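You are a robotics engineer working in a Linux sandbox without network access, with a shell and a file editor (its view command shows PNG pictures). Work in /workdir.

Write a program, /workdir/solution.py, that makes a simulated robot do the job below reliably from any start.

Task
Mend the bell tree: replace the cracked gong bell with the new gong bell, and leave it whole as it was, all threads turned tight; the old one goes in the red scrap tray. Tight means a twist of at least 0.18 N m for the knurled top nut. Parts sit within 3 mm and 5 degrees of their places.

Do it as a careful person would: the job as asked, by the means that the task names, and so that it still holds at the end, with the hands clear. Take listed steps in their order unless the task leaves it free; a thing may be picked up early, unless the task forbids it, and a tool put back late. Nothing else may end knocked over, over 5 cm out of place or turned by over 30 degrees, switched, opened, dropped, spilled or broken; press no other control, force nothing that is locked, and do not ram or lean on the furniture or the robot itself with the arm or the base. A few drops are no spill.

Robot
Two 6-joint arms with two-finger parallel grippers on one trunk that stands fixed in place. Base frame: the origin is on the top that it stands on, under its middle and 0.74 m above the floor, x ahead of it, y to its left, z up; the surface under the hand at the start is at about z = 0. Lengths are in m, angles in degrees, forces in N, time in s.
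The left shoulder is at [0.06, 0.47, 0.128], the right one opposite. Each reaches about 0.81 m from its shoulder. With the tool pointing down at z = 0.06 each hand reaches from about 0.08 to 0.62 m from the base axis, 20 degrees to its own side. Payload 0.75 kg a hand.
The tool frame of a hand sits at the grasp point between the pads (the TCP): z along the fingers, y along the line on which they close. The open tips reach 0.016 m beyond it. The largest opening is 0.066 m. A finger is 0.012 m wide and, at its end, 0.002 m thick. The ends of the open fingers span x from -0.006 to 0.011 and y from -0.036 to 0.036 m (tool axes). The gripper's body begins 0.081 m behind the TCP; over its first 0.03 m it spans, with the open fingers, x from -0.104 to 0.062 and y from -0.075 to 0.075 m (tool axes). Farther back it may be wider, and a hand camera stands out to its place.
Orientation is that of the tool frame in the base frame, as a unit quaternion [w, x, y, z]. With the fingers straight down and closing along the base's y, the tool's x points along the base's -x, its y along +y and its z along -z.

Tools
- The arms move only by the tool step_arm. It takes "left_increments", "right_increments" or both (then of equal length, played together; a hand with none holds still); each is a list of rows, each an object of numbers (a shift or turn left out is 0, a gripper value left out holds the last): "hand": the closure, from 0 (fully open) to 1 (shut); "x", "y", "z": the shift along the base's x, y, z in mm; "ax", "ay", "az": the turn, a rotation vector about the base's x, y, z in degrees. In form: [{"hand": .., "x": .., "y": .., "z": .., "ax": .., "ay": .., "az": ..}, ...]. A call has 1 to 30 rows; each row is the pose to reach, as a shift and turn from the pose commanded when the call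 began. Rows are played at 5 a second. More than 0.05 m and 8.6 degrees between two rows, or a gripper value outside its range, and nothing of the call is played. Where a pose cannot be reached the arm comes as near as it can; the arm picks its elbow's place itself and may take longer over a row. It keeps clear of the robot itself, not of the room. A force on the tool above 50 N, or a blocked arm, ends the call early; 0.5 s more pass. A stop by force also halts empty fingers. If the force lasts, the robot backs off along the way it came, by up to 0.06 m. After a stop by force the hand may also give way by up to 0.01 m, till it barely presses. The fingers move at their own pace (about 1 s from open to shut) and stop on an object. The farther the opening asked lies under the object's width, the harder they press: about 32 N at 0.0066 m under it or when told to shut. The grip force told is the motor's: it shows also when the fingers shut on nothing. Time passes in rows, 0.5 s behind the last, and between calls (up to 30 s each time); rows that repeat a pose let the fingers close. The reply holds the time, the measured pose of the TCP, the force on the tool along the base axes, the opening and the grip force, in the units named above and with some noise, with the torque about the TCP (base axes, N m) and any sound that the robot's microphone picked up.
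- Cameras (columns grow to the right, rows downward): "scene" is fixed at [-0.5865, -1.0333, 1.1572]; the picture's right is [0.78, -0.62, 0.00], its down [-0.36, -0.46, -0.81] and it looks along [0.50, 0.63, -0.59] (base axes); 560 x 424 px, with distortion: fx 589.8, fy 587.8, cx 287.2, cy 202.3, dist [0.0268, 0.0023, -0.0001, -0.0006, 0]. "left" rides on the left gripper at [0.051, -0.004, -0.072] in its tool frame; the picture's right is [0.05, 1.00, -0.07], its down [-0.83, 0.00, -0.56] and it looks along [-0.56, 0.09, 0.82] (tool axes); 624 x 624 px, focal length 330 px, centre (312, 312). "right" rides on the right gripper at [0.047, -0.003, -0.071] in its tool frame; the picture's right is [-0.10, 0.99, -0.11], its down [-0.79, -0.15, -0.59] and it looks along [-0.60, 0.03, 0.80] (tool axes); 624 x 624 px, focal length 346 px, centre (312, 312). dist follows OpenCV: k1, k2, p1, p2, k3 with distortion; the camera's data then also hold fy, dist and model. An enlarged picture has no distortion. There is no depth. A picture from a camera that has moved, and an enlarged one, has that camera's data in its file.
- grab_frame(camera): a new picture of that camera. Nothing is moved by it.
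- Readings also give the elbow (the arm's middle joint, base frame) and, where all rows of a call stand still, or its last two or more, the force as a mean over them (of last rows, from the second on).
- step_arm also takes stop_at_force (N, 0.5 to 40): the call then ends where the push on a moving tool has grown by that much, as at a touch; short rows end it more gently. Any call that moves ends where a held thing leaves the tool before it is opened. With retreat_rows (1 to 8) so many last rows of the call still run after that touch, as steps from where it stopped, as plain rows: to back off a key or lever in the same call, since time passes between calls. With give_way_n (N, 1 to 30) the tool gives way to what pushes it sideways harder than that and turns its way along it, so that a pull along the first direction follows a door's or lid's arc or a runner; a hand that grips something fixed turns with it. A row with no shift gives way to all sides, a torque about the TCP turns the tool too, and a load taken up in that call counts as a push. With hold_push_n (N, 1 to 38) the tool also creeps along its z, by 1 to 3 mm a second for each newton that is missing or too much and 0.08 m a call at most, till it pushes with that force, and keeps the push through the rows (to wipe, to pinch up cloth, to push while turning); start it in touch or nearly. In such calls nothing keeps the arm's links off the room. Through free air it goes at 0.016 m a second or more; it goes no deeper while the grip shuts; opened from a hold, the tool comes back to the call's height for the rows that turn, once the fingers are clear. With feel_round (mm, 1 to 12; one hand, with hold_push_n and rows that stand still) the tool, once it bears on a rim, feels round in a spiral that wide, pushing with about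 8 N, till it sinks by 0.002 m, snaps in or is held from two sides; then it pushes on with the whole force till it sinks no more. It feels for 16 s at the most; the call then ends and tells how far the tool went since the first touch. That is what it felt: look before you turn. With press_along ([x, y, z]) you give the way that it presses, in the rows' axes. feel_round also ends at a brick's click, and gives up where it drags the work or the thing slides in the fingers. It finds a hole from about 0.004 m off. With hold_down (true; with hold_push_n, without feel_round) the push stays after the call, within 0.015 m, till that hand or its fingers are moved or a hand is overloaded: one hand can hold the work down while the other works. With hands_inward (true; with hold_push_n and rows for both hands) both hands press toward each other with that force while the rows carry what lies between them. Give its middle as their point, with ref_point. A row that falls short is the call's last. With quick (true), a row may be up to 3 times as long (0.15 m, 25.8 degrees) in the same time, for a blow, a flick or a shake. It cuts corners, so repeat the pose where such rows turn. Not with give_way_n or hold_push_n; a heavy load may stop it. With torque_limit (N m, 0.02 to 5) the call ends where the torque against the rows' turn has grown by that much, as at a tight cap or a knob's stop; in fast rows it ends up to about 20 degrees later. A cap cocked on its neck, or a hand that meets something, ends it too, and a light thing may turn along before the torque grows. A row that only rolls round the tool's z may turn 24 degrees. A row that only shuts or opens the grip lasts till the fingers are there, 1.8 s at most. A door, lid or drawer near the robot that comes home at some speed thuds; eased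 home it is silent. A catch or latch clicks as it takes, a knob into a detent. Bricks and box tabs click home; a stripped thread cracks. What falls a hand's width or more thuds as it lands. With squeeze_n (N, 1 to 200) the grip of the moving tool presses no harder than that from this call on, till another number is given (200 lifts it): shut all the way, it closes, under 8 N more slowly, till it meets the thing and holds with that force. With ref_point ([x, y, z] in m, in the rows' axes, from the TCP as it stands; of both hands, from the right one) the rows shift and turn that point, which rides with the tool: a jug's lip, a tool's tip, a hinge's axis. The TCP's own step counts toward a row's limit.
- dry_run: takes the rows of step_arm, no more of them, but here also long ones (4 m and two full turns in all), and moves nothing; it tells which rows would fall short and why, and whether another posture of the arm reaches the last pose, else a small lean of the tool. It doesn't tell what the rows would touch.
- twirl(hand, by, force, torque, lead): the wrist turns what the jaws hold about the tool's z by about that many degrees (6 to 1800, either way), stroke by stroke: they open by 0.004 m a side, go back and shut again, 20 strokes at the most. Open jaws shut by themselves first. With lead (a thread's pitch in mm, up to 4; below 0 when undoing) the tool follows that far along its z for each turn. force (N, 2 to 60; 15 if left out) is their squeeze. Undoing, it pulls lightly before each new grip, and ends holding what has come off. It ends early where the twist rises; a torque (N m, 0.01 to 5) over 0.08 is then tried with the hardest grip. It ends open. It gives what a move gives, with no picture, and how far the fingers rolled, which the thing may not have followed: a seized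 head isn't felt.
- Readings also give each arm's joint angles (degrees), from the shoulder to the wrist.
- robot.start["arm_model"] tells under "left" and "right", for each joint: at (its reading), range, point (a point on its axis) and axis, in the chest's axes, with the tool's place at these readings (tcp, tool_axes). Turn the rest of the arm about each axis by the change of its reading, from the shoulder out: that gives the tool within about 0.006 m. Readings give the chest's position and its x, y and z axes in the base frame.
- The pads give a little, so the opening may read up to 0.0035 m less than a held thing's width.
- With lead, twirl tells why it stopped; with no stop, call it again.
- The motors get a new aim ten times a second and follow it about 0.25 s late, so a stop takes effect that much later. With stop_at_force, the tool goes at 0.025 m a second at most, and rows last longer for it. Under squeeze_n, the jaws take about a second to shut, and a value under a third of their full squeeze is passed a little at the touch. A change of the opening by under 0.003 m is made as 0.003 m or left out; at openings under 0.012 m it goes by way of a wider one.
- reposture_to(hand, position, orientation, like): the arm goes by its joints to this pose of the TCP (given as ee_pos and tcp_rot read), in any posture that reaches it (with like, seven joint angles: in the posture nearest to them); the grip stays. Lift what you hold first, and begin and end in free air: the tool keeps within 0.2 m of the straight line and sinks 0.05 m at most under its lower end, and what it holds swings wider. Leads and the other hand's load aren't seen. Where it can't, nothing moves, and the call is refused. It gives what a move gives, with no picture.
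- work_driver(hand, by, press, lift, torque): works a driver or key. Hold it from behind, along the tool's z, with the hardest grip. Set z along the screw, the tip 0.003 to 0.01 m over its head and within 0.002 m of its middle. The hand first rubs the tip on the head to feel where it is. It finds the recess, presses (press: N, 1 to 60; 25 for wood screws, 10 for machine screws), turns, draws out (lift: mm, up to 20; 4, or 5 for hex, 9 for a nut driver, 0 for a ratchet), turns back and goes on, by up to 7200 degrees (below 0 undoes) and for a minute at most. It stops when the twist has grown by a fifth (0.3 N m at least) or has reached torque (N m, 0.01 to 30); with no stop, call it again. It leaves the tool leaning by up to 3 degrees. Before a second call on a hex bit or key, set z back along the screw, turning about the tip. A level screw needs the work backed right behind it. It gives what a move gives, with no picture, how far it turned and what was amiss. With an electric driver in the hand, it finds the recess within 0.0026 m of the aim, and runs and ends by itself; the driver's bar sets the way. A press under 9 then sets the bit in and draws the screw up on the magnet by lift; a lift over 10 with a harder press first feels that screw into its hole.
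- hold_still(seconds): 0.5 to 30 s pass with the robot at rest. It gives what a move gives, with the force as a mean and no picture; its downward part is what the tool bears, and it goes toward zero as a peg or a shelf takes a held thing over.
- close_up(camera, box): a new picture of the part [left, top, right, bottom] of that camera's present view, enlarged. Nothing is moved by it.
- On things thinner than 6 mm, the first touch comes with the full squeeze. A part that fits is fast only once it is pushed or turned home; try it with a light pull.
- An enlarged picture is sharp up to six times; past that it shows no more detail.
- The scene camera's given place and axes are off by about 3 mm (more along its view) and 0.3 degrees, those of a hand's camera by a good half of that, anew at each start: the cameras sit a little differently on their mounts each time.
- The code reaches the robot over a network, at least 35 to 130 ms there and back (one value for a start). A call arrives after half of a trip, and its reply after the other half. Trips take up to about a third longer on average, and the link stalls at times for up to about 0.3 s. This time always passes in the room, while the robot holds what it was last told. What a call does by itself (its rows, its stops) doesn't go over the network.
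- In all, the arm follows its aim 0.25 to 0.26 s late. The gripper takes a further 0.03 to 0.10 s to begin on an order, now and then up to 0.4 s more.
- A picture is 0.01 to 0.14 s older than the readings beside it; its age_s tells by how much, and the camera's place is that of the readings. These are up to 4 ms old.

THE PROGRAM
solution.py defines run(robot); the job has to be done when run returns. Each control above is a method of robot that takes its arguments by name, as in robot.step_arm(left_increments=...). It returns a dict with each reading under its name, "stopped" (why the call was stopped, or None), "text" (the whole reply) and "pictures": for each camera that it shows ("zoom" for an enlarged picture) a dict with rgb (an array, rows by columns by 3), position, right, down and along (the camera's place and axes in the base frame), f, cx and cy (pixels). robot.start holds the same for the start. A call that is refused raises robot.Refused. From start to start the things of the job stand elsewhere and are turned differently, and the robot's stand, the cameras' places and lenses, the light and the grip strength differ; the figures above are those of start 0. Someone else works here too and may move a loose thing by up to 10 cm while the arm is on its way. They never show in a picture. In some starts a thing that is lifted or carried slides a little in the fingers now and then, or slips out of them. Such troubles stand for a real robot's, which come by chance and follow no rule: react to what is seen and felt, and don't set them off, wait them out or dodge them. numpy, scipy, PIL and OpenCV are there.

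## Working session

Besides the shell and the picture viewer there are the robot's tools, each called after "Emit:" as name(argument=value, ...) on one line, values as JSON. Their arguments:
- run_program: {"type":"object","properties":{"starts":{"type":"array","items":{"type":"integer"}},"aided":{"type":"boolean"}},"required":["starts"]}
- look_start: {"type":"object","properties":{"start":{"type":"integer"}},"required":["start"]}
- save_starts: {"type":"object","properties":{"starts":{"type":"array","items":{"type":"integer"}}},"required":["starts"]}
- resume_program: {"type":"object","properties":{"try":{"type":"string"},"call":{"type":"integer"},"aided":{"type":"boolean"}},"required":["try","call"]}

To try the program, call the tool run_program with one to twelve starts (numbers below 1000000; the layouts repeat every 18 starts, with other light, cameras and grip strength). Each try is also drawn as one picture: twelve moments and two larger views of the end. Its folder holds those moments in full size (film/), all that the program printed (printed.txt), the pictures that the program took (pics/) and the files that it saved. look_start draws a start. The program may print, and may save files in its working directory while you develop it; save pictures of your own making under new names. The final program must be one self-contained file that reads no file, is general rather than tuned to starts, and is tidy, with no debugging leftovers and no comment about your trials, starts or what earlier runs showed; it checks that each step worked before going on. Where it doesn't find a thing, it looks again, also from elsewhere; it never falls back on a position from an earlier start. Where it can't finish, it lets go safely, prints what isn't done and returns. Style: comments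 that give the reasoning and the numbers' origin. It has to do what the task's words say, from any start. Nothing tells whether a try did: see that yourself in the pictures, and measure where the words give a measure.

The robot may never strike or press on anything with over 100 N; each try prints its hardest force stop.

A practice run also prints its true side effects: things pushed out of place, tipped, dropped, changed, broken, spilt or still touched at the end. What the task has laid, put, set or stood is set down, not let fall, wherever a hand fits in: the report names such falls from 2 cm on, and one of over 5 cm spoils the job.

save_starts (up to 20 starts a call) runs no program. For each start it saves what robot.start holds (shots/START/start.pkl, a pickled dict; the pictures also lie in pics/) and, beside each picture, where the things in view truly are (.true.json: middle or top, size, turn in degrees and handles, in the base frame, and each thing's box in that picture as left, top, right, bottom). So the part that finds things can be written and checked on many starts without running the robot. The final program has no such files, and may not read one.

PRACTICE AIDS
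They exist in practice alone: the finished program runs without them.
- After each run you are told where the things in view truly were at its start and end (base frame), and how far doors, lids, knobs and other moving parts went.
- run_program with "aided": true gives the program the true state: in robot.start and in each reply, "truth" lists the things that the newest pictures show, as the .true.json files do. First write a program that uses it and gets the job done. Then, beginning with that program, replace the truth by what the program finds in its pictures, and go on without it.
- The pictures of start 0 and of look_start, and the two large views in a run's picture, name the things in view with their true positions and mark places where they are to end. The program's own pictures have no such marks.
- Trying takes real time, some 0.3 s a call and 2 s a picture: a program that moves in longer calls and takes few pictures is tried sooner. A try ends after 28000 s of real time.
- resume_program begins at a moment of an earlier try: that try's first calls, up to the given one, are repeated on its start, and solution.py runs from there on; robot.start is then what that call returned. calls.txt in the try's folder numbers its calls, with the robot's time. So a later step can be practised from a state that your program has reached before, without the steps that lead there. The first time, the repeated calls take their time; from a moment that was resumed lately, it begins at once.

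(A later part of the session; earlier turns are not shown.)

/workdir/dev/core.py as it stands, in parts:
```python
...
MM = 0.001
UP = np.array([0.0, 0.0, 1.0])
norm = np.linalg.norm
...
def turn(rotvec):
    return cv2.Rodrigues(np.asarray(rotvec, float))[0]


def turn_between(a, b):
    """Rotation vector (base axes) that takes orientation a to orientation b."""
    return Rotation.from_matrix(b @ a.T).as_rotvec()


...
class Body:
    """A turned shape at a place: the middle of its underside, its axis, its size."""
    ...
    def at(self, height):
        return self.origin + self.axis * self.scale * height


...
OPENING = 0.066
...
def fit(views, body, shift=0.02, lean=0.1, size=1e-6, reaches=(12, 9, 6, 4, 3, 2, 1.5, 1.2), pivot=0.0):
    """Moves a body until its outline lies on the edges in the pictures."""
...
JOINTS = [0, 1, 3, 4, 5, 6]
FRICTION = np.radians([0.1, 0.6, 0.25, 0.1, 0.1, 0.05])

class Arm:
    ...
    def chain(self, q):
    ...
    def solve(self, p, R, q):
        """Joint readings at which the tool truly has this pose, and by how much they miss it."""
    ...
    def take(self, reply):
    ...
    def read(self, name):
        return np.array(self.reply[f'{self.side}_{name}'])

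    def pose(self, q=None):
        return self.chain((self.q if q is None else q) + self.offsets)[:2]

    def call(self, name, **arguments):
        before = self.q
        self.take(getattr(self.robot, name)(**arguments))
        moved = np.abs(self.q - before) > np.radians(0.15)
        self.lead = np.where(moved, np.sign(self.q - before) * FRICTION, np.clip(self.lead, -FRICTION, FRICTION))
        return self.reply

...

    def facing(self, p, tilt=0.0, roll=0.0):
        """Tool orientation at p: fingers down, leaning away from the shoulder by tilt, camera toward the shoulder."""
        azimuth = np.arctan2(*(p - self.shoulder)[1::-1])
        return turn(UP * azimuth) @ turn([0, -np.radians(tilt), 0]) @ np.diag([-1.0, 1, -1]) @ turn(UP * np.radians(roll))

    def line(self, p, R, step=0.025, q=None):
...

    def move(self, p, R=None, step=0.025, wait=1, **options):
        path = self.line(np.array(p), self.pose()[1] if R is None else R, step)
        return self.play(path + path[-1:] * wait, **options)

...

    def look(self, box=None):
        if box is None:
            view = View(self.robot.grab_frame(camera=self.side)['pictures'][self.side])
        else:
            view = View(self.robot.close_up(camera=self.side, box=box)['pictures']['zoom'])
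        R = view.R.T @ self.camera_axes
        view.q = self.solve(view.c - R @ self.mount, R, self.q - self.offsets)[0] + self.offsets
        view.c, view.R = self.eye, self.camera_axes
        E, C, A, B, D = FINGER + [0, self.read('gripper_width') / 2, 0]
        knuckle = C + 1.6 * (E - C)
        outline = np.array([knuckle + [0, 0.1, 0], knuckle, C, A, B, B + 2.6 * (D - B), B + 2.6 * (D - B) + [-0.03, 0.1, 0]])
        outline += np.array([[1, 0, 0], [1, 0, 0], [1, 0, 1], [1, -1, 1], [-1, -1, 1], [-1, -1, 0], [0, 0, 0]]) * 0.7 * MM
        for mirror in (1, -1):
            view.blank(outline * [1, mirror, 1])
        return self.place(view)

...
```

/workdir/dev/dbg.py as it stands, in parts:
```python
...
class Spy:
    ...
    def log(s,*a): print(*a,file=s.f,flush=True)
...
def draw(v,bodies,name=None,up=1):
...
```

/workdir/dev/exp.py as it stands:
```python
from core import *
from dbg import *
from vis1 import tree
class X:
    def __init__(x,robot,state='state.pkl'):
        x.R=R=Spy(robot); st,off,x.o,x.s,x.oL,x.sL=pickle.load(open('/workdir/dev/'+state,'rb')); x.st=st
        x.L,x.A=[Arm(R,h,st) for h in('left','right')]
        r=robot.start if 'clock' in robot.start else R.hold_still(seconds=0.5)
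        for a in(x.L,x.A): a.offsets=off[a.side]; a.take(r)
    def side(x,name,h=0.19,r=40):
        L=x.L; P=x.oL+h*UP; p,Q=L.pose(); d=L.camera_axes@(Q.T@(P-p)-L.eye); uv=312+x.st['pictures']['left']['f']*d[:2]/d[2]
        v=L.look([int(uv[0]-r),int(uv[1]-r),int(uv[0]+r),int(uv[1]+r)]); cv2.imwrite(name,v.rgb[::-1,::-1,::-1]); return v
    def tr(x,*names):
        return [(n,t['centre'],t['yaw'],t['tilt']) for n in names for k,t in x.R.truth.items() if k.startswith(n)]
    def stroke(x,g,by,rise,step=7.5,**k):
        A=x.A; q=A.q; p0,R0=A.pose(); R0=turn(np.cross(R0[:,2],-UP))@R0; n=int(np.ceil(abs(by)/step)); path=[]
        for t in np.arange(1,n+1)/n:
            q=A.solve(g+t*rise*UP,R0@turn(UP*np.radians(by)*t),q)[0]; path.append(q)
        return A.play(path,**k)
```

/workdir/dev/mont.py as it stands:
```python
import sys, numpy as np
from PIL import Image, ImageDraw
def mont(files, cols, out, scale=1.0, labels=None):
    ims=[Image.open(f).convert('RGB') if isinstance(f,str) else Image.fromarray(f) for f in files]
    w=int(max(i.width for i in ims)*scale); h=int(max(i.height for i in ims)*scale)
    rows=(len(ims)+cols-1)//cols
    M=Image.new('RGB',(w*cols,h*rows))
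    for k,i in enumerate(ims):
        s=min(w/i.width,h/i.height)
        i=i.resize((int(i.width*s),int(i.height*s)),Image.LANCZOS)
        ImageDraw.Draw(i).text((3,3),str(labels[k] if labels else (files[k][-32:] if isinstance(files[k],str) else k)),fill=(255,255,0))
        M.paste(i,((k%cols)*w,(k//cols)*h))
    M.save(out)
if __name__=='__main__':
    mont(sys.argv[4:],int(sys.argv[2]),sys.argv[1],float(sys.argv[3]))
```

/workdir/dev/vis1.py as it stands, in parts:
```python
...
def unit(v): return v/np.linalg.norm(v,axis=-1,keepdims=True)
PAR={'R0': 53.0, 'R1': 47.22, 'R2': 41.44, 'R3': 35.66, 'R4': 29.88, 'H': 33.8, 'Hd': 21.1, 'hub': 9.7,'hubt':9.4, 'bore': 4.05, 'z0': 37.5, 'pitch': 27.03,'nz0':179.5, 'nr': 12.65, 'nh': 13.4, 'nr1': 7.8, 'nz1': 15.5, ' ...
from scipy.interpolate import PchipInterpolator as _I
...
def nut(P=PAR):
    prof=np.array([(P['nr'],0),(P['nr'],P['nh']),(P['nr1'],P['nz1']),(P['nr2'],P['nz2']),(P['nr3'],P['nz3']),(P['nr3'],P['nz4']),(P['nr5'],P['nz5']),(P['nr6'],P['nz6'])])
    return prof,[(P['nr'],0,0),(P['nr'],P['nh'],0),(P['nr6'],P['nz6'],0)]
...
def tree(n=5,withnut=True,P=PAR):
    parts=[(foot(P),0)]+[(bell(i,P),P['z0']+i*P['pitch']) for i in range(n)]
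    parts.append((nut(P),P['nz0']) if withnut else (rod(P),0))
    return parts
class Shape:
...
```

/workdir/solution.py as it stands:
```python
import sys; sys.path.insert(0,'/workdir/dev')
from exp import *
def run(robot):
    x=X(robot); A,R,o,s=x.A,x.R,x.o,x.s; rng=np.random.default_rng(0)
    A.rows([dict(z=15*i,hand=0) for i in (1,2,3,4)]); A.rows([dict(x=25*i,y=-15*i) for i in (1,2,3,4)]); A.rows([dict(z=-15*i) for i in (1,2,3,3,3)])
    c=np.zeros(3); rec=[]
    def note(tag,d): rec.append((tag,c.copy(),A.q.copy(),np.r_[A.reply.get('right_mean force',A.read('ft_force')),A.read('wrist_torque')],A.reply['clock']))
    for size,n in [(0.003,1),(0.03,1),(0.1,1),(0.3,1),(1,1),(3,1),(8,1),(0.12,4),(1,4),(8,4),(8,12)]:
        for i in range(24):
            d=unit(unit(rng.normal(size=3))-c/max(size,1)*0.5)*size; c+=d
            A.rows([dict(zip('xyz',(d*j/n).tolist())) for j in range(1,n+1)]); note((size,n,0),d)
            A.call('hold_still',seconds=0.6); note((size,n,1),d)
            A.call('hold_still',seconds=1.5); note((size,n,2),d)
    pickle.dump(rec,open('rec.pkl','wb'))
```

View /tmp/p.png

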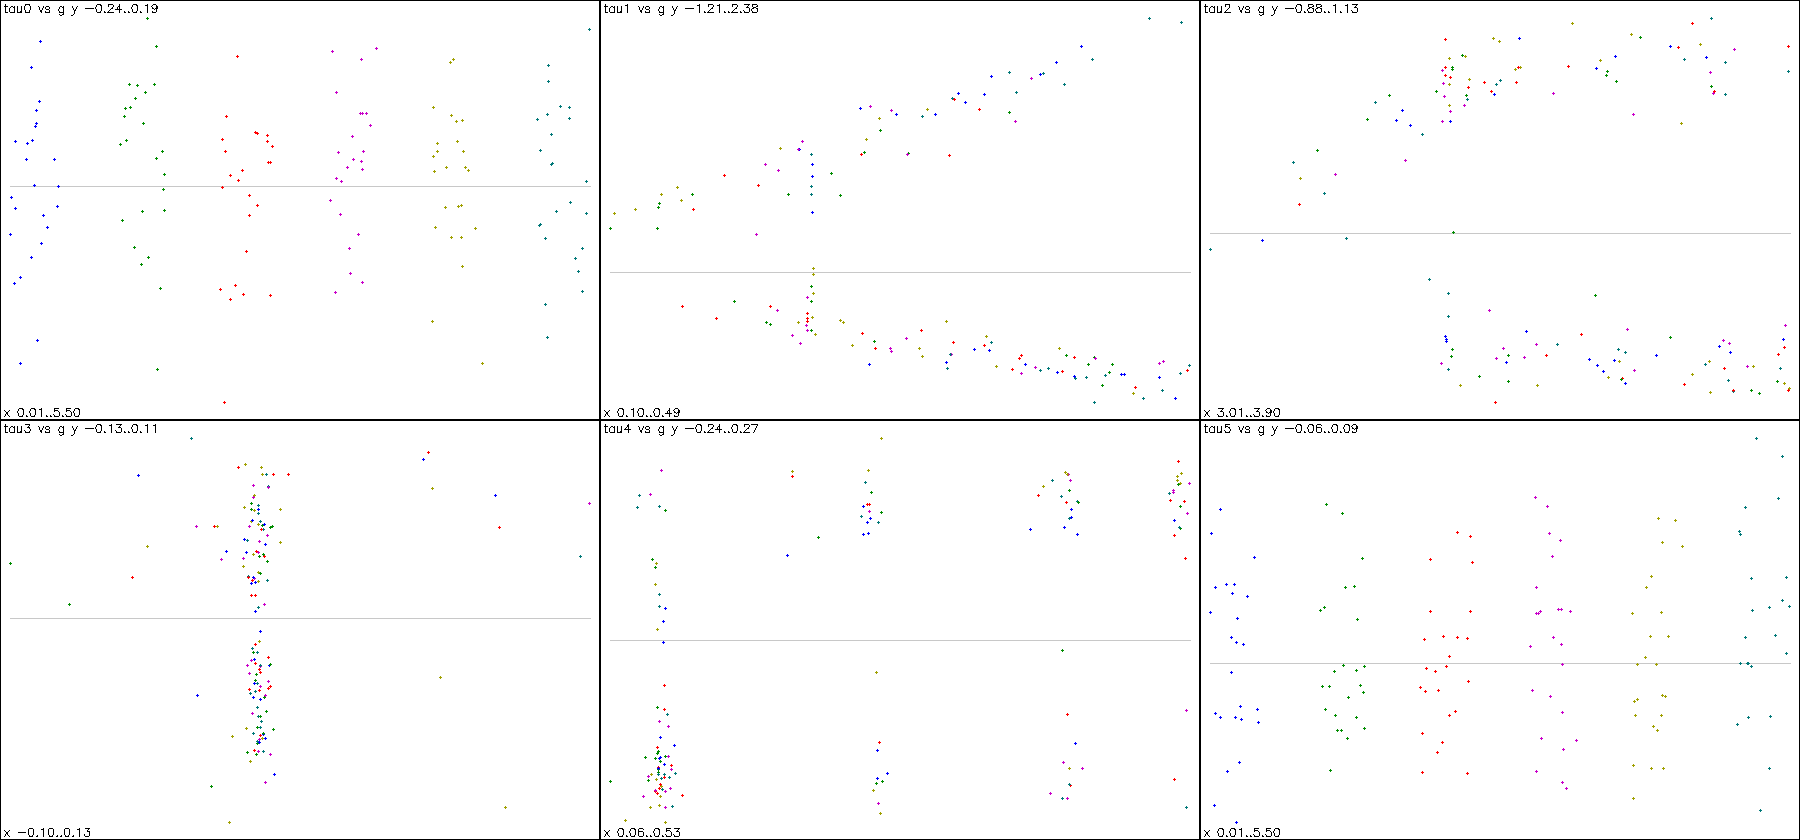

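```bash
cd /workdir/dev; python3 - <<'E'
s=open('core.py').read()
a=s.index("    def call(self, name"); b=s.index("    def facing(")
s=s[:a]+'''    def band(self, q):
        """Middle and half width of the band in which the motors' aim can lead the joints without moving them."""
        out = norm((self.chain(q)[2][4] - self.shoulder)[:2])
        return (-SOFTNESS * [0, 1.35 * out, 0.12, 0, 0, 0], SOFTNESS * [0.09, 3.5 * out, 0.78, 0.06, 0.2, 0.02])

    def torques(self):
        force = self.reply.get(f'{self.side}_mean force', self.read('ft_force'))
        _, _, points, axes = self.chain(self.q)
        return np.cross(axes, points[4] - points) @ force + axes @ self.read('wrist_torque')

    def call(self, name, **arguments):
        self.take(getattr(self.robot, name)(**arguments))
        self.lead = -SOFTNESS * self.torques()
        return self.reply

    def rows(self, rows, **options):
        return self.call('step_arm', **{f'{self.side}_increments': rows}, **options)

    def aim(self, aims, opening=None, **options):
        """Plays joint aims as rows, in as many calls as it takes. False if a call was stopped."""
        last = self.q + self.lead
        for first in range(0, len(aims), 22):
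            p0, R0 = self.chain(last)[:2]
            rows = []
            for last in aims[first:first + 22]:
                p, R = self.chain(last)[:2]
                rows.append(dict(zip(('x', 'y', 'z', 'ax', 'ay', 'az'),
                                     np.r_[(p - p0) / MM, np.degrees(turn_between(R0, R))].tolist())))
            if opening is not None:
                rows[0]['hand'] = float(1 - opening / OPENING)
            if self.rows(rows, **options)['stopped']:
                return False
        return True

    def play(self, path, wait=1, free=True, **options):
        aims, last, way = [], self.q, np.zeros(6)
        for q in path:
            way = np.clip(way + (q - last) / np.radians(0.02), -1, 1)
            middle, width = self.band(q)
            aims.append(q + middle + way * width)
            last = q
        done = self.aim(aims + aims[-1:] * wait, **options)
        if done and free:
            dragged = np.sign(self.q - last) * (np.abs(self.q - last) > np.radians([0.04, 0.04, 0.06, 0.1, 0.06, 0.2]))
            self.lead = middle + np.where(way == 0, dragged, way) * width
        return done

    def relax(self, **options):
        return self.play([self.q], **options)

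'''+s[b:]
a=s.index("    def move(self"); b=s.index("    def look(")
s=s[:a]+'''    def move(self, p, R=None, step=0.025, **options):
        return self.play(self.line(np.array(p), self.pose()[1] if R is None else R, step), **options)

    def settle(self, p, R, across=0.35 * MM, height=1.0 * MM, tries=12, point=np.zeros(3)):
        for i in range(tries + 1):
            p1, R1, points, axes = self.chain(self.q + self.offsets)
            error = p + R @ point - p1 - R1 @ point
            slack = 1 + i / tries
            levers = np.cross(axes, p1 + R1 @ point - points)[[0, 4], :2]
            dq = np.linalg.solve(levers.T, error[:2])
            dq *= np.abs(dq) * norm(levers, axis=1) > across * slack
            rough = abs(error[2]) > height * slack or norm(turn_between(R1, R) - axes[4] * dq[1]) > np.radians(0.7) * slack
            if i == tries or not (rough or dq.any()):
                return i, error / MM
            if rough:
                self.move(p, R, wait=2)
            else:
                self.play([self.q + [dq[0], 0, 0, 0, dq[1], 0]], wait=2)

    def grip(self, opening, **options):
        self.relax(opening=opening, wait=4, **options)
        self.rows([{'hand': float(1 - opening / OPENING)}] * 3, **options)
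        return float(self.read('gripper_width'))

'''+s[b:]
s=s.replace("FRICTION = np.radians([0.1, 0.6, 0.25, 0.1, 0.1, 0.05])","SOFTNESS = np.radians([1.3, 0.46, 0.52, 2.0, 0.95, 4.0])")
open('core.py','w').write(s)
s=open('exp.py').read()
s=s[:s.index("    def stroke")]+'''    def roll(x,to,step=7.5,rise=0,**k):
        A=x.A; q0=A.q+A.lead; by=np.radians(to)-q0[5]; n=int(np.ceil(abs(np.degrees(by))/step))
        return A.aim([q0+np.eye(6)[5]*by*min(1,i/n) for i in range(1,n+3)],**k)
'''
open('exp.py','w').write(s)
E
cat > e8.py <<'E'
import sys; sys.path.insert(0,'/workdir/dev')
from exp import *
def run(robot):
    x=X(robot); A,R,o,s=x.A,x.R,x.o,x.s
    z=0.1785; A.call('hold_still',seconds=1)
    for i in range(7):
        g=o+UP*(s*z+0.0166)
        A.grip(0.036); x.roll(150); R0=A.pose()[1]; R.log(A.settle(g,turn(np.cross(R0[:,2],-UP))@R0))
        A.grip(0)
        if i==0:
            A.rows([{}]*8,hold_push_n=12)
            for j in range(8): x.roll(148-3*j,step=1,hold_push_n=12)
        x.roll(-150,hold_push_n=2)
        v=A.look(); b=fit([v],Body(Shape(tree(5,False)),o,UP,s)); n=fit([v],Body(Shape([(nut(),0)]),A.pose()[0]-0.016*UP,UP,s),lean=0.01); draw(v,[b,n],f't{i}.jpg')
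        z=(n.origin-b.origin)[2]/s
        R.log('tree',(b.at(.18)-o)*1000,b.axis*57,'nut',(n.origin-o)*1000/s,z,'tcp',(A.pose()[0]-g)*1000,x.tr('knurl','bell tree'))
        x.side(f's{i}.jpg',r=30)
E
cp e8.py ../solution.py
```

```text
(no output)
```

Emit:
resume_program(try="010_start6", call=39, aided=true)

```text
start 6: the program ran to its end; ended at 278 s after 104 calls; force stops 0; side effects: tree nut is still touched; tree nut was turned back after it was tightened; picture: runs/013_start6/film.png
truly, at the start (base frame, m): bell tree foot middle [0.256, -0.055, 0.092], turned -81.0 degrees; largest gong bell middle [0.256, -0.055, 0.052], turned -81.0 degrees; large gong bell middle [0.256, -0.055, 0.079], turned -81.0 degrees; new gong bell middle [0.306, -0.264, 0.02], turned -81.0 degrees; small gong bell middle [0.256, -0.055, 0.133], turned -81.0 degrees; smallest gong bell middle [0.256, -0.055, 0.16], turned -81.0 degrees; knurled top nut middle [0.256, -0.055, 0.196], turned -81.0 degrees; cracked gong bell middle [0.256, -0.055, 0.106], turned -81.0 degrees; red scrap tray top [0.257, 0.164, 0.003], turned -94.0 degrees; red scrap tray middle [0.257, 0.164, 0.005], turned -94.0 degrees; spares tray middle [0.287, -0.298, 0.005], turned -79.0 degrees; leaflet middle [0.547, -0.165, 0.13], turned -96.0 degrees
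truly, at the end (base frame, m): bell tree foot middle [0.256, -0.055, 0.092], turned -80.0 degrees; largest gong bell middle [0.256, -0.055, 0.052], turned -80.0 degrees; large gong bell middle [0.256, -0.055, 0.079], turned -80.0 degrees; new gong bell middle [0.306, -0.264, 0.02], turned -81.0 degrees; small gong bell middle [0.256, -0.055, 0.133], turned -80.0 degrees; smallest gong bell middle [0.256, -0.055, 0.16], turned -80.0 degrees; knurled top nut middle [0.256, -0.055, 0.203], turned 160.0 degrees; cracked gong bell middle [0.256, -0.055, 0.106], turned -80.0 degrees; red scrap tray top [0.257, 0.164, 0.003], turned -94.0 degrees; red scrap tray middle [0.257, 0.164, 0.005], turned -94.0 degrees; spares tray middle [0.287, -0.298, 0.005], turned -79.0 degrees; leaflet middle [0.547, -0.165, 0.13], turned -96.0 degrees
```

```bash
cd /workdir/runs/013_start6; head -48 log.txt | cut -c1-250; grep -v '^#\|^   ' log.txt;  python3 ../../dev/mont.py /tmp/m.png 4 0.5 s[0-6].jpg t6.jpg
```

```text
#2 step_ r (5, [2.1, 0.1, -0.5])  t 57.5 p [258.1 -61.  190.5] F [0.76, 1.31, -1.45] T [0.26, -0.04, 0.02] w 35.9 0.0 r -1.2 
#3 step_ r (3, [0, 0, 0])  t 58.7 p [258.1 -61.  190.5] F [0.49, 1.31, -1.53] T [0.26, -0.03, -0.01] w 35.9 0.0 r -1.2 
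#4 step_ r (22, [-0.0, -0.0, 0.0])  t 63.8 p [256.7 -63.2 196. ] F [-3.6, -7.6, -2.6] T [0.02, -0.12, 0.04] w 35.9 0.0 r 149.9 
#5 step_ r (1, [0.0, 0.0, 0.0])  t 64.6 p [256.7 -63.2 196. ] F [-3.81, -7.71, -2.84] T [0.07, -0.13, 0.0] w 35.9 0.0 r 149.9 
#6 step_ r (3, [2.1, -1.5, 4.4])  t 65.9 p [260.6 -62.8 191.7] F [5.57, 11.51, 2.99] T [-0.29, 0.0, -0.01] w 35.9 0.1 r 149.8 
#7 step_ r (3, [-1.4, 3.7, -3.8])  t 67.1 p [261.  -62.  191.7] F [2.94, 5.01, 1.55] T [-0.3, 0.04, -0.02] w 35.9 0.1 r 149.7 
#8 step_ r (3, [-2.0, -1.0, 0.1])  t 68.3 p [258.  -62.2 192. ] F [-1.87, -3.93, -3.47] T [0.2, -0.21, 0.01] w 35.9 0.1 r 149.7 
#9 step_ r (3, [4.2, 1.6, -6.0])  t 69.6 p [259.5 -61.1 191.7] F [-2.32, -4.27, -0.51] T [-0.24, 0.03, 0.01] w 35.9 0.0 r 149.8 
#10 step_ r (3, [-1.6, -1.3, 0.1])  t 70.8 p [259.2 -61.8 190.7] F [-3.96, -7.27, -2.95] T [0.2, -0.18, -0.01] w 35.9 0.1 r 149.8 
(5, array([0.36, 0.03, 1.12]))
#11 step_ r (5, [-0.7, -1.4, 3.8])  t 72.5 p [259.2 -61.9 190.7] F [0.14, 0.7, 0.11] T [-0.14, -0.09, -0.01] w 23.7 33.2 r 149.8 
#12 step_ r (3, [0, 0, 0])  t 73.8 p [259.2 -61.9 190.7] F [0.5, 1.46, -0.05] T [-0.13, -0.03, -0.04] w 23.7 32.8 r 149.8 
#13 step_ r (8, [0, 0, 0]) {'hold_push_n': 12} t 76.0 p [259.1 -62.1 190.4] F [2.14, 4.15, 12.83] T [-0.23, 0.09, 0.07] w 23.7 33.3 r 149.3 
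#14 step_ r (4, [0.0, -0.0, -0.0]) {'hold_push_n': 12} t 77.4 p [259.3 -62.  189.9] F [1.72, 3.93, 15.7] T [-0.22, 0.14, 0.09] w 23.3 32.9 r 148.0 
#15 step_ r (6, [0.0, -0.0, -0.0]) {'hold_push_n': 12} t 79.3 p [259.2 -61.7 189.1] F [0.61, 1.19, 16.06] T [-0.18, 0.18, 0.01] w 22.9 32.7 r 145.0 
#16 step_ r (6, [0.0, -0.0, -0.0]) {'hold_push_n': 12} t 81.1 p [259.2 -61.6 188.6] F [1.08, 2.6, 17.81] T [-0.2, 0.17, -0.08] w 22.9 32.9 r 142.4 
#17 step_ r (6, [0.0, -0.0, -0.0]) {'hold_push_n': 12} t 83.0 p [259.2 -61.6 188.6] F [0.15, 0.21, 14.58] T [0.0, 0.12, -0.14] w 22.9 32.8 r 139.3 
#18 step_ r (5, [0.0, -0.0, -0.0]) {'hold_push_n': 12} t 84.8 p [259.3 -61.5 188.6] F [0.36, 1.66, 15.82] T [-0.17, 0.04, -0.1] w 22.9 33.5 r 136.4 
#19 step_ r (5, [0.0, -0.0, -0.0]) {'hold_push_n': 12} t 86.7 p [259.3 -61.5 188.5] F [0.44, 1.81, 16.26] T [-0.2, 0.18, -0.09] w 22.9 33.3 r 133.2 
#20 step_ r (5, [0.0, -0.0, -0.0]) {'hold_push_n': 12} t 88.3 p [259.3 -61.5 188.5] F [0.92, 0.81, 16.07] T [-0.17, 0.23, -0.04] w 22.9 33.1 r 130.1 
#21 step_ r (5, [0.0, -0.0, -0.0]) {'hold_push_n': 12} t 89.9 p [259.4 -61.5 188.5] F [0.81, 0.91, 16.4] T [-0.14, 0.2, -0.07] w 22.9 32.8 r 127.0 
#22 step_ r (22, [0.0, 0.0, -0.0]) {'hold_push_n': 2} t 95.0 p [260.  -60.7 188.4] F [-1.4, -3.7, 6.3] T [0.28, -0.3, -0.1] w 23.3 33.0 r -37.5 
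#23 step_ r (17, [-0.0, -0.0, 0.0]) {'hold_push_n': 2} t 99.0 p [259.3 -60.6 187.5] F [3.39, 6.87, 6.71] T [-0.2, 0.02, -0.06] w 22.9 32.8 r -148.2 
tree [ -0.21   1.01 178.35] [ 0.18 -0.37 57.  ] nut [ -0.86   0.45 179.14] 0.1795086734829316 tcp [-0.35  1.27 -4.95] [('knurl', [0.256, -0.055, 0.197], -148.0, 0), ('bell tree', [0.256, -0.055, 0.092], -80.0, 0)]
#26 step_ r (5, [2.6, 0.8, 11.0])  t 101.2 p [260.6 -58.7 189.6] F [1.19, 2.55, -3.39] T [0.18, -0.01, 0.04] w 35.9 0.1 r -148.4 
#27 step_ r (3, [0, 0, 0])  t 102.5 p [260.6 -58.7 189.7] F [1.33, 3.35, -3.16] T [0.25, -0.02, 0.03] w 35.9 0.1 r -148.4 
#28 step_ r (22, [0.0, 0.0, -0.0])  t 107.5 p [260.8 -60.5 201.3] F [-5.8, -11.4, -5.6] T [0.21, -0.21, 0.02] w 35.9 0.0 r 15.2 
#29 step_ r (20, [-0.0, -0.0, 0.0])  t 112.2 p [262.3 -57.6 192.6] F [6.08, 13.05, 3.78] T [-0.25, 0.08, -0.01] w 35.9 0.0 r 149.3 
#30 step_ r (3, [-2.8, -4.6, 0.0])  t 113.4 p [259.3 -62.8 193.5] F [5.13, 11.49, 3.1] T [-0.26, 0.0, 0.0] w 35.9 0.0 r 149.1 
#31 step_ r (3, [1.0, 3.2, -3.8])  t 114.7 p [259.6 -61.4 193.4] F [2.43, 5.7, 1.82] T [-0.31, 0.05, -0.04] w 35.9 0.2 r 149.0 
(2, array([-0.05, -0.35, -0.77]))
#32 step_ r (5, [-0.3, -0.6, 0.0])  t 116.3 p [259.2 -61.2 193.3] F [1.5, 3.72, 0.01] T [-0.16, 0.03, 0.0] w 23.7 33.6 r 149.0 
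#33 step_ r (3, [0, 0, 0])  t 117.5 p [259.2 -61.2 193.3] F [1.82, 4.19, 0.21] T [-0.12, 0.06, -0.02] w 23.7 32.9 r 149.0 
#34 step_ r (22, [0.0, 0.0, -0.0]) {'hold_push_n': 2} t 122.6 p [259.2 -62.2 193.8] F [-2.7, -4.9, 4.2] T [0.18, -0.02, -0.04] w 22.9 33.0 r -15.1 
#35 step_ r (20, [-0.0, -0.0, 0.0]) {'hold_push_n': 2} t 127.2 p [260.  -60.6 194. ] F [2.12, 4.37, 8.59] T [0.41, -0.11, -0.03] w 22.9 32.9 r -149.1 
tree [ -0.1    0.86 178.64] [ 0.14 -0.37 57.  ] nut [ -0.83   0.35 180.1 ] 0.18017684135088338 tcp [0.39 1.17 1.37] [('knurl', [0.256, -0.055, 0.198], 142.0, 0), ('bell tree', [0.256, -0.055, 0.092], -80.0, 0)]
#38 step_ r (5, [2.1, 4.9, 21.5])  t 129.4 p [261.6 -57.9 202.4] F [0.83, 1.49, -3.26] T [-0.17, 0.07, -0.01] w 36.3 0.1 r -149.4 
#39 step_ r (3, [0, 0, 0])  t 130.6 p [261.6 -57.9 202.4] F [0.76, 1.45, -3.17] T [-0.18, 0.06, 0.04] w 36.3 0.1 r -149.4 
#40 step_ r (22, [0.0, 0.0, 0.0])  t 135.7 p [260.4 -57.8 213.4] F [-4.4, -9.9, -4.4] T [0.11, -0.12, -0.01] w 36.3 0.0 r 14.9 
#41 step_ r (20, [-0.0, -0.0, -0.0])  t 140.3 p [262.2 -54.9 207.2] F [4.63, 11.05, 3.69] T [-0.2, 0.04, 0.03] w 36.3 0.2 r 149.2 
#42 step_ r (3, [-6.0, -4.8, -24.1])  t 141.6 p [256.1 -61.  194.6] F [0.96, 1.39, 1.9] T [0.26, -0.02, 0.02] w 36.3 0.0 r 149.5 
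#43 step_ r (3, [5.6, 1.3, 2.9])  t 142.8 p [260.9 -61.8 193. ] F [-4.07, -8.27, -3.51] T [0.06, -0.07, 0.03] w 36.3 0.1 r 149.0 
#44 step_ r (3, [-3.6, -1.3, 3.9])  t 144.1 p [259.5 -62.1 193.2] F [-0.74, -1.33, -1.88] T [0.17, -0.16, -0.02] w 36.3 0.0 r 149.2 
(3, array([0.04, 0.39, 0.31]))
#45 step_ r (5, [1.1, 0.2, -0.0])  t 145.7 p [259.4 -62.1 193.2] F [-0.98, -1.89, -0.28] T [0.01, -0.09, -0.01] w 24.1 33.2 r 149.2 
#46 step_ r (3, [0, 0, 0])  t 147.1 p [259.4 -62.1 193.2] F [-0.84, -1.8, -0.03] T [0.04, -0.12, 0.03] w 24.1 33.5 r 149.2 
#47 step_ r (22, [0.0, 0.0, -0.0]) {'hold_push_n': 2} t 152.1 p [259.5 -60.7 192.4] F [-1.1, -1.9, 4.7] T [0.27, -0.29, -0.02] w 22.9 32.6 r -15.4 
#48 step_ r (20, [-0.0, -0.0, 0.0]) {'hold_push_n': 2} t 156.8 p [258.8 -61.2 192.6] F [1.86, 3.29, 6.35] T [-0.02, -0.1, 0.01] w 22.9 32.8 r -149.3 
(5, array([0.36, 0.03, 1.12]))
tree [ -0.21   1.01 178.35] [ 0.18 -0.37 57.  ] nut [ -0.86   0.45 179.14] 0.1795086734829316 tcp [-0.35  1.27 -4.95] [('knurl', [0.256, -0.055, 0.197], -148.0, 0), ('bell tree', [0.256, -0.055, 0.092], -80.0, 0)]
(2, array([-0.05, -0.35, -0.77]))
tree [ -0.1    0.86 178.64] [ 0.14 -0.37 57.  ] nut [ -0.83   0.35 180.1 ] 0.18017684135088338 tcp [0.39 1.17 1.37] [('knurl', [0.256, -0.055, 0.198], 142.0, 0), ('bell tree', [0.256, -0.055, 0.092], -80.0, 0)]
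(3, array([0.04, 0.39, 0.31]))
tree [ -0.23   1.05 178.44] [ 0.15 -0.38 57.  ] nut [ -0.93   0.49 180.95] 0.18122946023635322 tcp [-0.85  0.58 -0.98] [('knurl', [0.256, -0.055, 0.199], 69.0, 0), ('bell tree', [0.256, -0.055, 0.092], -80.0, 0)]
(5, array([ 0.22,  0.14, -1.15]))
tree [ -0.11   1.15 178.58] [ 0.16 -0.38 57.  ] nut [ -0.77   0.61 182.05] 0.18218360596761562 tcp [-0.54  0.72  0.24] [('knurl', [0.256, -0.055, 0.2], -3.0, 0), ('bell tree', [0.256, -0.055, 0.092], -80.0, 0)]
(2, array([-0.06,  0.02,  1.05]))
tree [ -0.32   1.1  178.5 ] [ 0.15 -0.38 57.  ] nut [ -0.95   0.59 183.04] 0.18325692651051276 tcp [-0.19  0.67 -1.37] [('knurl', [0.256, -0.055, 0.201], -73.0, 0), ('bell tree', [0.256, -0.055, 0.092], -80.0, 0)]
(1, array([0.  , 0.34, 0.15]))
tree [ -0.22   0.87 178.62] [ 0.14 -0.36 57.  ] nut [ -0.9    0.38 184.04] 0.18413352070768516 tcp [-0.54  0.27 -0.17] [('knurl', [0.256, -0.055, 0.202], -140.0, 0), ('bell tree', [0.256, -0.055, 0.092], -80.0, 0)]
(6, array([-0.32,  0.33, -0.32]))
tree [ -0.29   0.88 178.7 ] [ 0.14 -0.36 57.  ] nut [ -0.92   0.37 185.19] 0.18521303769749384 tcp [-1.37  0.46  0.29] [('knurl', [0.256, -0.055, 0.203], 160.0, 0), ('bell tree', [0.256, -0.055, 0.092], -80.0, 0)]
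```

View /tmp/m.png

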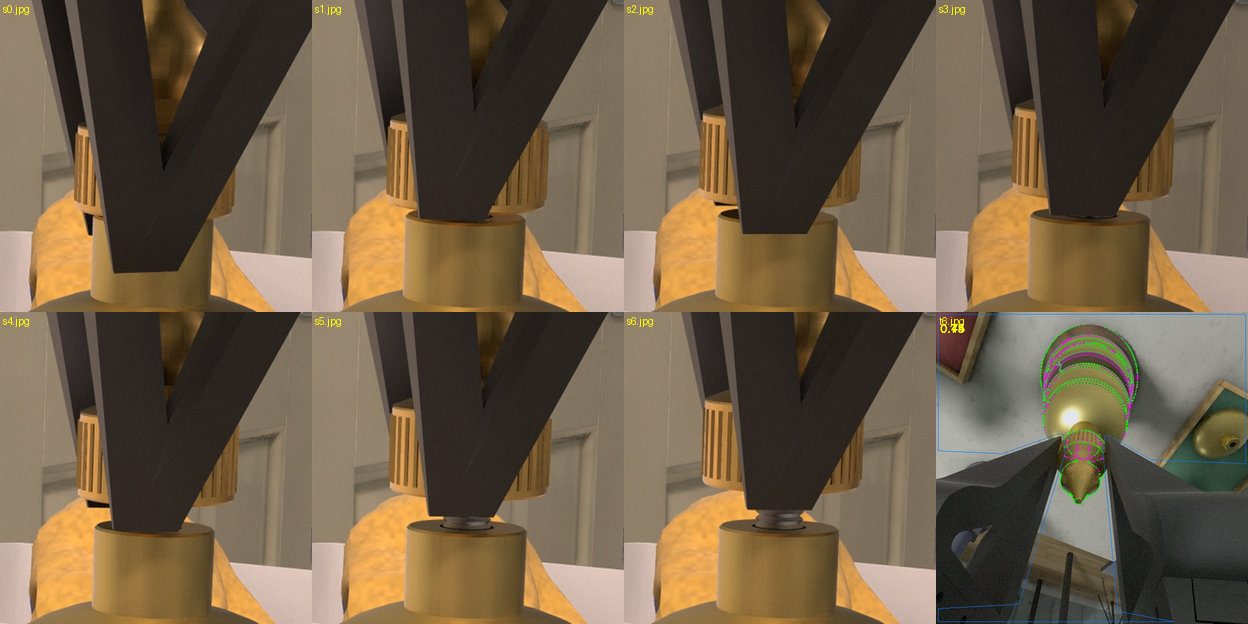

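```bash
cd /workdir/dev; head -2 ../runs/013_start6/calls.txt; tail -3 ../runs/013_start6/calls.txt
python3 - <<'E'
s=open('core.py').read()
a=s.index("    def play(self"); b=s.index("    def relax(")
s=s[:a]+'''    def play(self, path, wait=1, push=None, **options):
        aims, last, way = [], self.q, np.zeros(6)
        for q in path:
            way = np.clip(way + (q - last) / np.radians(0.02), -1, 1)
            middle, width = self.band(q)
            aims.append(q + middle + way * width + (0 if push is None else self.spring(q, push)))
            last = q
        done = self.aim(aims + aims[-1:] * wait, **options)
        if done and push is None:
            dragged = np.sign(self.q - last) * (np.abs(self.q - last) > np.radians([0.04, 0.04, 0.06, 0.1, 0.06, 0.2]))
            self.lead = middle + np.where(way == 0, dragged, way) * width
        return done

    def spring(self, q, force):
        p, _, points, axes = self.chain(q + self.offsets)
        return SOFTNESS * (np.cross(axes, p - points) @ force)

'''+s[b:]
open('core.py','w').write(s)
s=open('exp.py').read()
s=s[:s.index("    def roll")]+'''    def roll(x,to,step=7.5,**k):
        A=x.A; q0=A.q; by=np.radians(to)-q0[5]; n=int(np.ceil(abs(np.degrees(by))/step))
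        return A.play([q0+np.eye(6)[5]*by*i/n for i in range(0,n+1)],wait=2,**k)
'''
open('exp.py','w').write(s)
E
cat > e8.py <<'E'
import sys; sys.path.insert(0,'/workdir/dev')
from exp import *
def run(robot):
    x=X(robot); A,R,o,s=x.A,x.R,x.o,x.s
    z=0.1852; A.rows([{}]*3)
    for i in range(9):
        g=o+UP*(s*z+0.0166)
        A.grip(0.05); x.roll(75); R0=A.pose()[1]; R.log(A.settle(g,turn(np.cross(R0[:,2],-UP))@R0))
        A.grip(0)
        x.roll(-75,push=-1*UP)
        z0=A.pose()[0][2]
        A.relax(push=4.5*UP,wait=4); up=A.pose()[0][2]-z0
        v=A.look(); b=fit([v],Body(Shape(tree(5,False)),o,UP,s)); n=fit([v],Body(Shape([(nut(),0)]),A.pose()[0]-0.016*UP,UP,s),lean=0.01); draw(v,[b,n],f't{i}.jpg')
        z=(n.origin-b.origin)[2]/s
        R.log('tree',(b.at(.18)-o)*1000,b.axis*57,'nut',(n.origin-o)*1000/s,z,'tcp',(A.pose()[0]-g)*1000,'up',up,x.tr('knurl','bell tree'))
        x.side(f's{i}.jpg',r=30)
        if up>0.003 and z>0.190: break
    A.move(g+0.04*UP,step=0.005); x.side('rod.png',r=52); x.side('rod2.png',h=0.185,r=20)
E
cp e8.py ../solution.py
```

```text
1 2.4 s step_arm
2 5.9 s step_arm
141 277.2 s step_arm
142 277.3 s grab_frame
143 277.7 s close_up
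```

Emit:
resume_program(try="013_start6", call=141, aided=true)

```text
start 6: the program ran to its end; ended at 304 s after 16 calls; force stops 0; side effects: tree nut is still touched; picture: runs/014_start6/film.png
truly, at the start (base frame, m): bell tree foot middle [0.256, -0.055, 0.092], turned -81.0 degrees; largest gong bell middle [0.256, -0.055, 0.052], turned -81.0 degrees; large gong bell middle [0.256, -0.055, 0.079], turned -81.0 degrees; new gong bell middle [0.306, -0.264, 0.02], turned -81.0 degrees; small gong bell middle [0.256, -0.055, 0.133], turned -81.0 degrees; smallest gong bell middle [0.256, -0.055, 0.16], turned -81.0 degrees; knurled top nut middle [0.256, -0.055, 0.196], turned -81.0 degrees; cracked gong bell middle [0.256, -0.055, 0.106], turned -81.0 degrees; red scrap tray top [0.257, 0.164, 0.003], turned -94.0 degrees; red scrap tray middle [0.257, 0.164, 0.005], turned -94.0 degrees; spares tray middle [0.287, -0.298, 0.005], turned -79.0 degrees; leaflet middle [0.547, -0.165, 0.13], turned -96.0 degrees
truly, at the end (base frame, m): bell tree foot middle [0.254, -0.056, 0.092], turned -78.0 degrees; largest gong bell middle [0.254, -0.056, 0.052], turned -78.0 degrees; large gong bell middle [0.254, -0.056, 0.079], turned -78.0 degrees; new gong bell middle [0.306, -0.264, 0.02], turned -81.0 degrees; small gong bell middle [0.254, -0.056, 0.133], turned -78.0 degrees; smallest gong bell middle [0.254, -0.056, 0.16], turned -78.0 degrees; knurled top nut middle [0.256, -0.056, 0.241], turned -44.0 degrees; cracked gong bell middle [0.254, -0.056, 0.106], turned -78.0 degrees; red scrap tray top [0.257, 0.164, 0.003], turned -94.0 degrees; red scrap tray middle [0.257, 0.164, 0.005], turned -94.0 degrees; spares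 tray middle [0.287, -0.298, 0.005], turned -79.0 degrees; leaflet middle [0.547, -0.165, 0.13], turned -96.0 degrees
```

```bash
cd /workdir/runs/014_start6; tail -32 log.txt | grep '^#\|^  '| cut -c1-250; grep -v '^#\|^   ' log.txt;  python3 ../../dev/mont.py /tmp/m.png 3 0.9 rod.png rod2.png $(ls t?.jpg | tail -1)
```

```text
#1 step_ r (3, [0, 0, 0])  t 278.4 p [258.4 -61.4 198. ] F [0.81, 1.63, 3.44] T [-0.01, -0.04, -0.06] w 24.1 33.0 r -148.9 
#2 step_ r (5, [1.4, 0.4, 9.3])  t 280.1 p [259.2 -60.  198.7] F [-0.18, -0.35, -3.76] T [0.18, 0.04, 0.04] w 50.3 0.1 r -148.8 
#3 step_ r (3, [0, 0, 0])  t 281.3 p [259.2 -60.  198.7] F [-0.15, -0.27, -4.51] T [0.2, -0.03, 0.0] w 50.3 0.1 r -148.8 
#4 step_ r (22, [-0.5, -0.1, -7.2])  t 286.4 p [258.2 -62.  202.7] F [-5.6, -10.1, -3.8] T [0.15, -0.15, 0.06] w 50.3 0.0 r 7.8 
#5 step_ r (11, [-0.0, -0.0, 0.0])  t 289.2 p [258.7 -61.8 202.7] F [-0.85, -1.75, 0.56] T [-0.26, 0.05, 0.0] w 50.3 0.1 r 74.4 
#6 step_ r (3, [-0.5, -2.7, 3.4])  t 290.5 p [259.6 -61.9 198.2] F [5.55, 11.55, 3.22] T [-0.26, 0.06, -0.03] w 50.3 0.0 r 74.4 
#7 step_ r (5, [0.3, 1.7, -3.8])  t 292.1 p [260.1 -61.7 198.2] F [-0.03, 0.36, -0.51] T [-0.23, -0.05, 0.0] w 23.7 33.3 r 74.2 
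#8 step_ r (3, [0, 0, 0])  t 293.4 p [260.1 -61.7 198.2] F [-0.34, -0.36, -0.67] T [-0.22, -0.07, 0.0] w 23.7 33.4 r 74.2 
#9 step_ r (22, [-0.3, -1.4, -2.1])  t 298.4 p [257.2 -62.3 200.3] F [-3.8, -5.6, 0.7] T [0.28, -0.1, 0.0] w 22.9 33.0 r -75.0 
#10 step_ r (1, [0.0, 0.0, 0.0])  t 299.3 p [257.2 -62.3 200.4] F [-4.29, -6.1, 0.03] T [0.26, -0.06, 0.0] w 22.9 33.5 r -75.0 
#11 step_ r (5, [-5.0, 3.4, 22.9])  t 300.9 p [255.  -59.4 210.8] F [0.71, 0.89, -5.21] T [0.21, -0.11, 0.0] w 22.9 33.3 r -75.3 
#14 step_ r (7, [7.1, -1.5, 13.7])  t 303.4 p [259.4 -62.6 236.7] F [-4.4, -10.4, -6.2] T [0.17, -0.15, -0.04] w 22.9 33.2 r -75.9 
(1, array([-0.03,  0.16,  0.25]))
tree [ -1.68  -0.04 178.43] [-0.04 -0.29 57.  ] nut [ -4.72   2.97 197.55] 0.19783955713132764 tcp [-4.62  2.43 12.4 ] up 0.010568420750278973 [('knurl', [0.252, -0.053, 0.215], -44.0, 1), ('bell tree', [0.254, -0.056, 0.092], -78.0, 0)]
```

View /tmp/m.png

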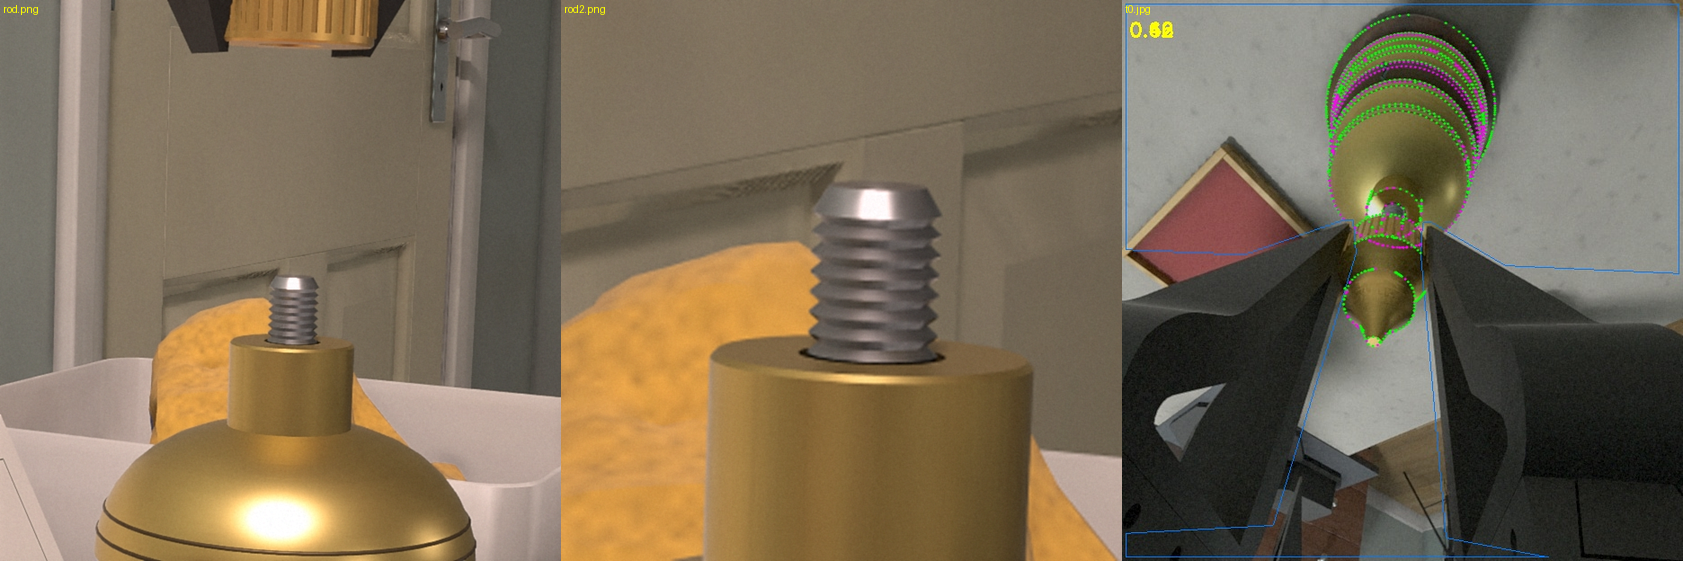

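```bash
cd /workdir/dev; tail -1 ../runs/014_start6/calls.txt; sed -i "s/'bore': 4.05/'bore': 4.35/; s/'rod': 3.5/'rod': 3.8/" vis1.py
cat > e10.py <<'E'
import sys; sys.path.insert(0,'/workdir/dev')
from exp import *
def run(robot):
    x=X(robot); A,R,o,s=x.A,x.R,x.o,x.s; T=Shape(tree(5,False)); N=Shape([(nut(),0)])
    A.rows([{}]*3); p=A.pose()[0]; Q=A.facing(p); A.move(p,Q,wait=2)
    def see(name):
        v=A.look(); b=fit([v],Body(T,o,UP,s)); n=fit([v],Body(N,A.pose()[0]-0.016*UP,UP,s),lean=0.03,pivot=.007); draw(v,[b,n],name+'.jpg'); p,Q=A.pose(v.q)
        R.log(name,'tree',(b.at(.189)-o)*1000,b.axis*57,'nut',(n.origin-o)*1000,n.axis*57,'inhand',Q.T@(n.origin-p)*1000,x.tr('knurl','bell tree')); x.side(name+'s.jpg',r=30)
        return b,n,Q.T@(n.origin-p)
    b,n,h=see('a'); top=b.at(.189)
    g=top-Q@h
    A.move(g+0.006*UP,Q,step=0.005); R.log(A.settle(g+0.003*UP,Q,point=h)); see('b')
    A.move(g-0.008*UP,Q,step=0.001,wait=3); R.log('sunk',(A.pose()[0]-g)*1000); b,n,h=see('c')
    def tz(): return np.mean([A.rows([{}]) and A.torques()[5] for i in range(5)])
    x.roll(160,push=-4*UP); R.log('tz',tz()); b,n,h=see('d')
    for i in range(6):
        g=n.origin+UP*0.015
        A.grip(0.05); x.roll(-150); R0=A.pose()[1]; R.log(A.settle(g,turn(np.cross(R0[:,2],-UP))@R0))
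        A.grip(0)
        x.roll(150,push=-4*UP,torque_limit=0.15); R.log('tz',tz()); b,n,h=see(f't{i}')
E
cp e10.py ../solution.py
```

```text
157 303.7 s close_up
```

Emit:
resume_program(try="014_start6", call=155, aided=true)

```text
start 6: the program ran to its end; ended at 563 s after 145 calls; force stops 0; side effects: tree nut is still touched; picture: runs/015_start6/film.png
truly, at the start (base frame, m): bell tree foot middle [0.256, -0.055, 0.092], turned -81.0 degrees; largest gong bell middle [0.256, -0.055, 0.052], turned -81.0 degrees; large gong bell middle [0.256, -0.055, 0.079], turned -81.0 degrees; new gong bell middle [0.306, -0.264, 0.02], turned -81.0 degrees; small gong bell middle [0.256, -0.055, 0.133], turned -81.0 degrees; smallest gong bell middle [0.256, -0.055, 0.16], turned -81.0 degrees; knurled top nut middle [0.256, -0.055, 0.196], turned -81.0 degrees; cracked gong bell middle [0.256, -0.055, 0.106], turned -81.0 degrees; red scrap tray top [0.257, 0.164, 0.003], turned -94.0 degrees; red scrap tray middle [0.257, 0.164, 0.005], turned -94.0 degrees; spares tray middle [0.287, -0.298, 0.005], turned -79.0 degrees; leaflet middle [0.547, -0.165, 0.13], turned -96.0 degrees
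truly, at the end (base frame, m): bell tree foot middle [0.254, -0.057, 0.092], turned -79.0 degrees; largest gong bell middle [0.254, -0.057, 0.052], turned -79.0 degrees; large gong bell middle [0.254, -0.057, 0.079], turned -79.0 degrees; new gong bell middle [0.306, -0.264, 0.02], turned -81.0 degrees; small gong bell middle [0.254, -0.057, 0.133], turned -79.0 degrees; smallest gong bell middle [0.254, -0.057, 0.16], turned -79.0 degrees; knurled top nut middle [0.254, -0.057, 0.198], turned 3.0 degrees; cracked gong bell middle [0.254, -0.057, 0.106], turned -79.0 degrees; red scrap tray top [0.257, 0.164, 0.003], turned -94.0 degrees; red scrap tray middle [0.257, 0.164, 0.005], turned -94.0 degrees; spares tray middle [0.287, -0.298, 0.005], turned -79.0 degrees; leaflet middle [0.547, -0.165, 0.13], turned -96.0 degrees
```

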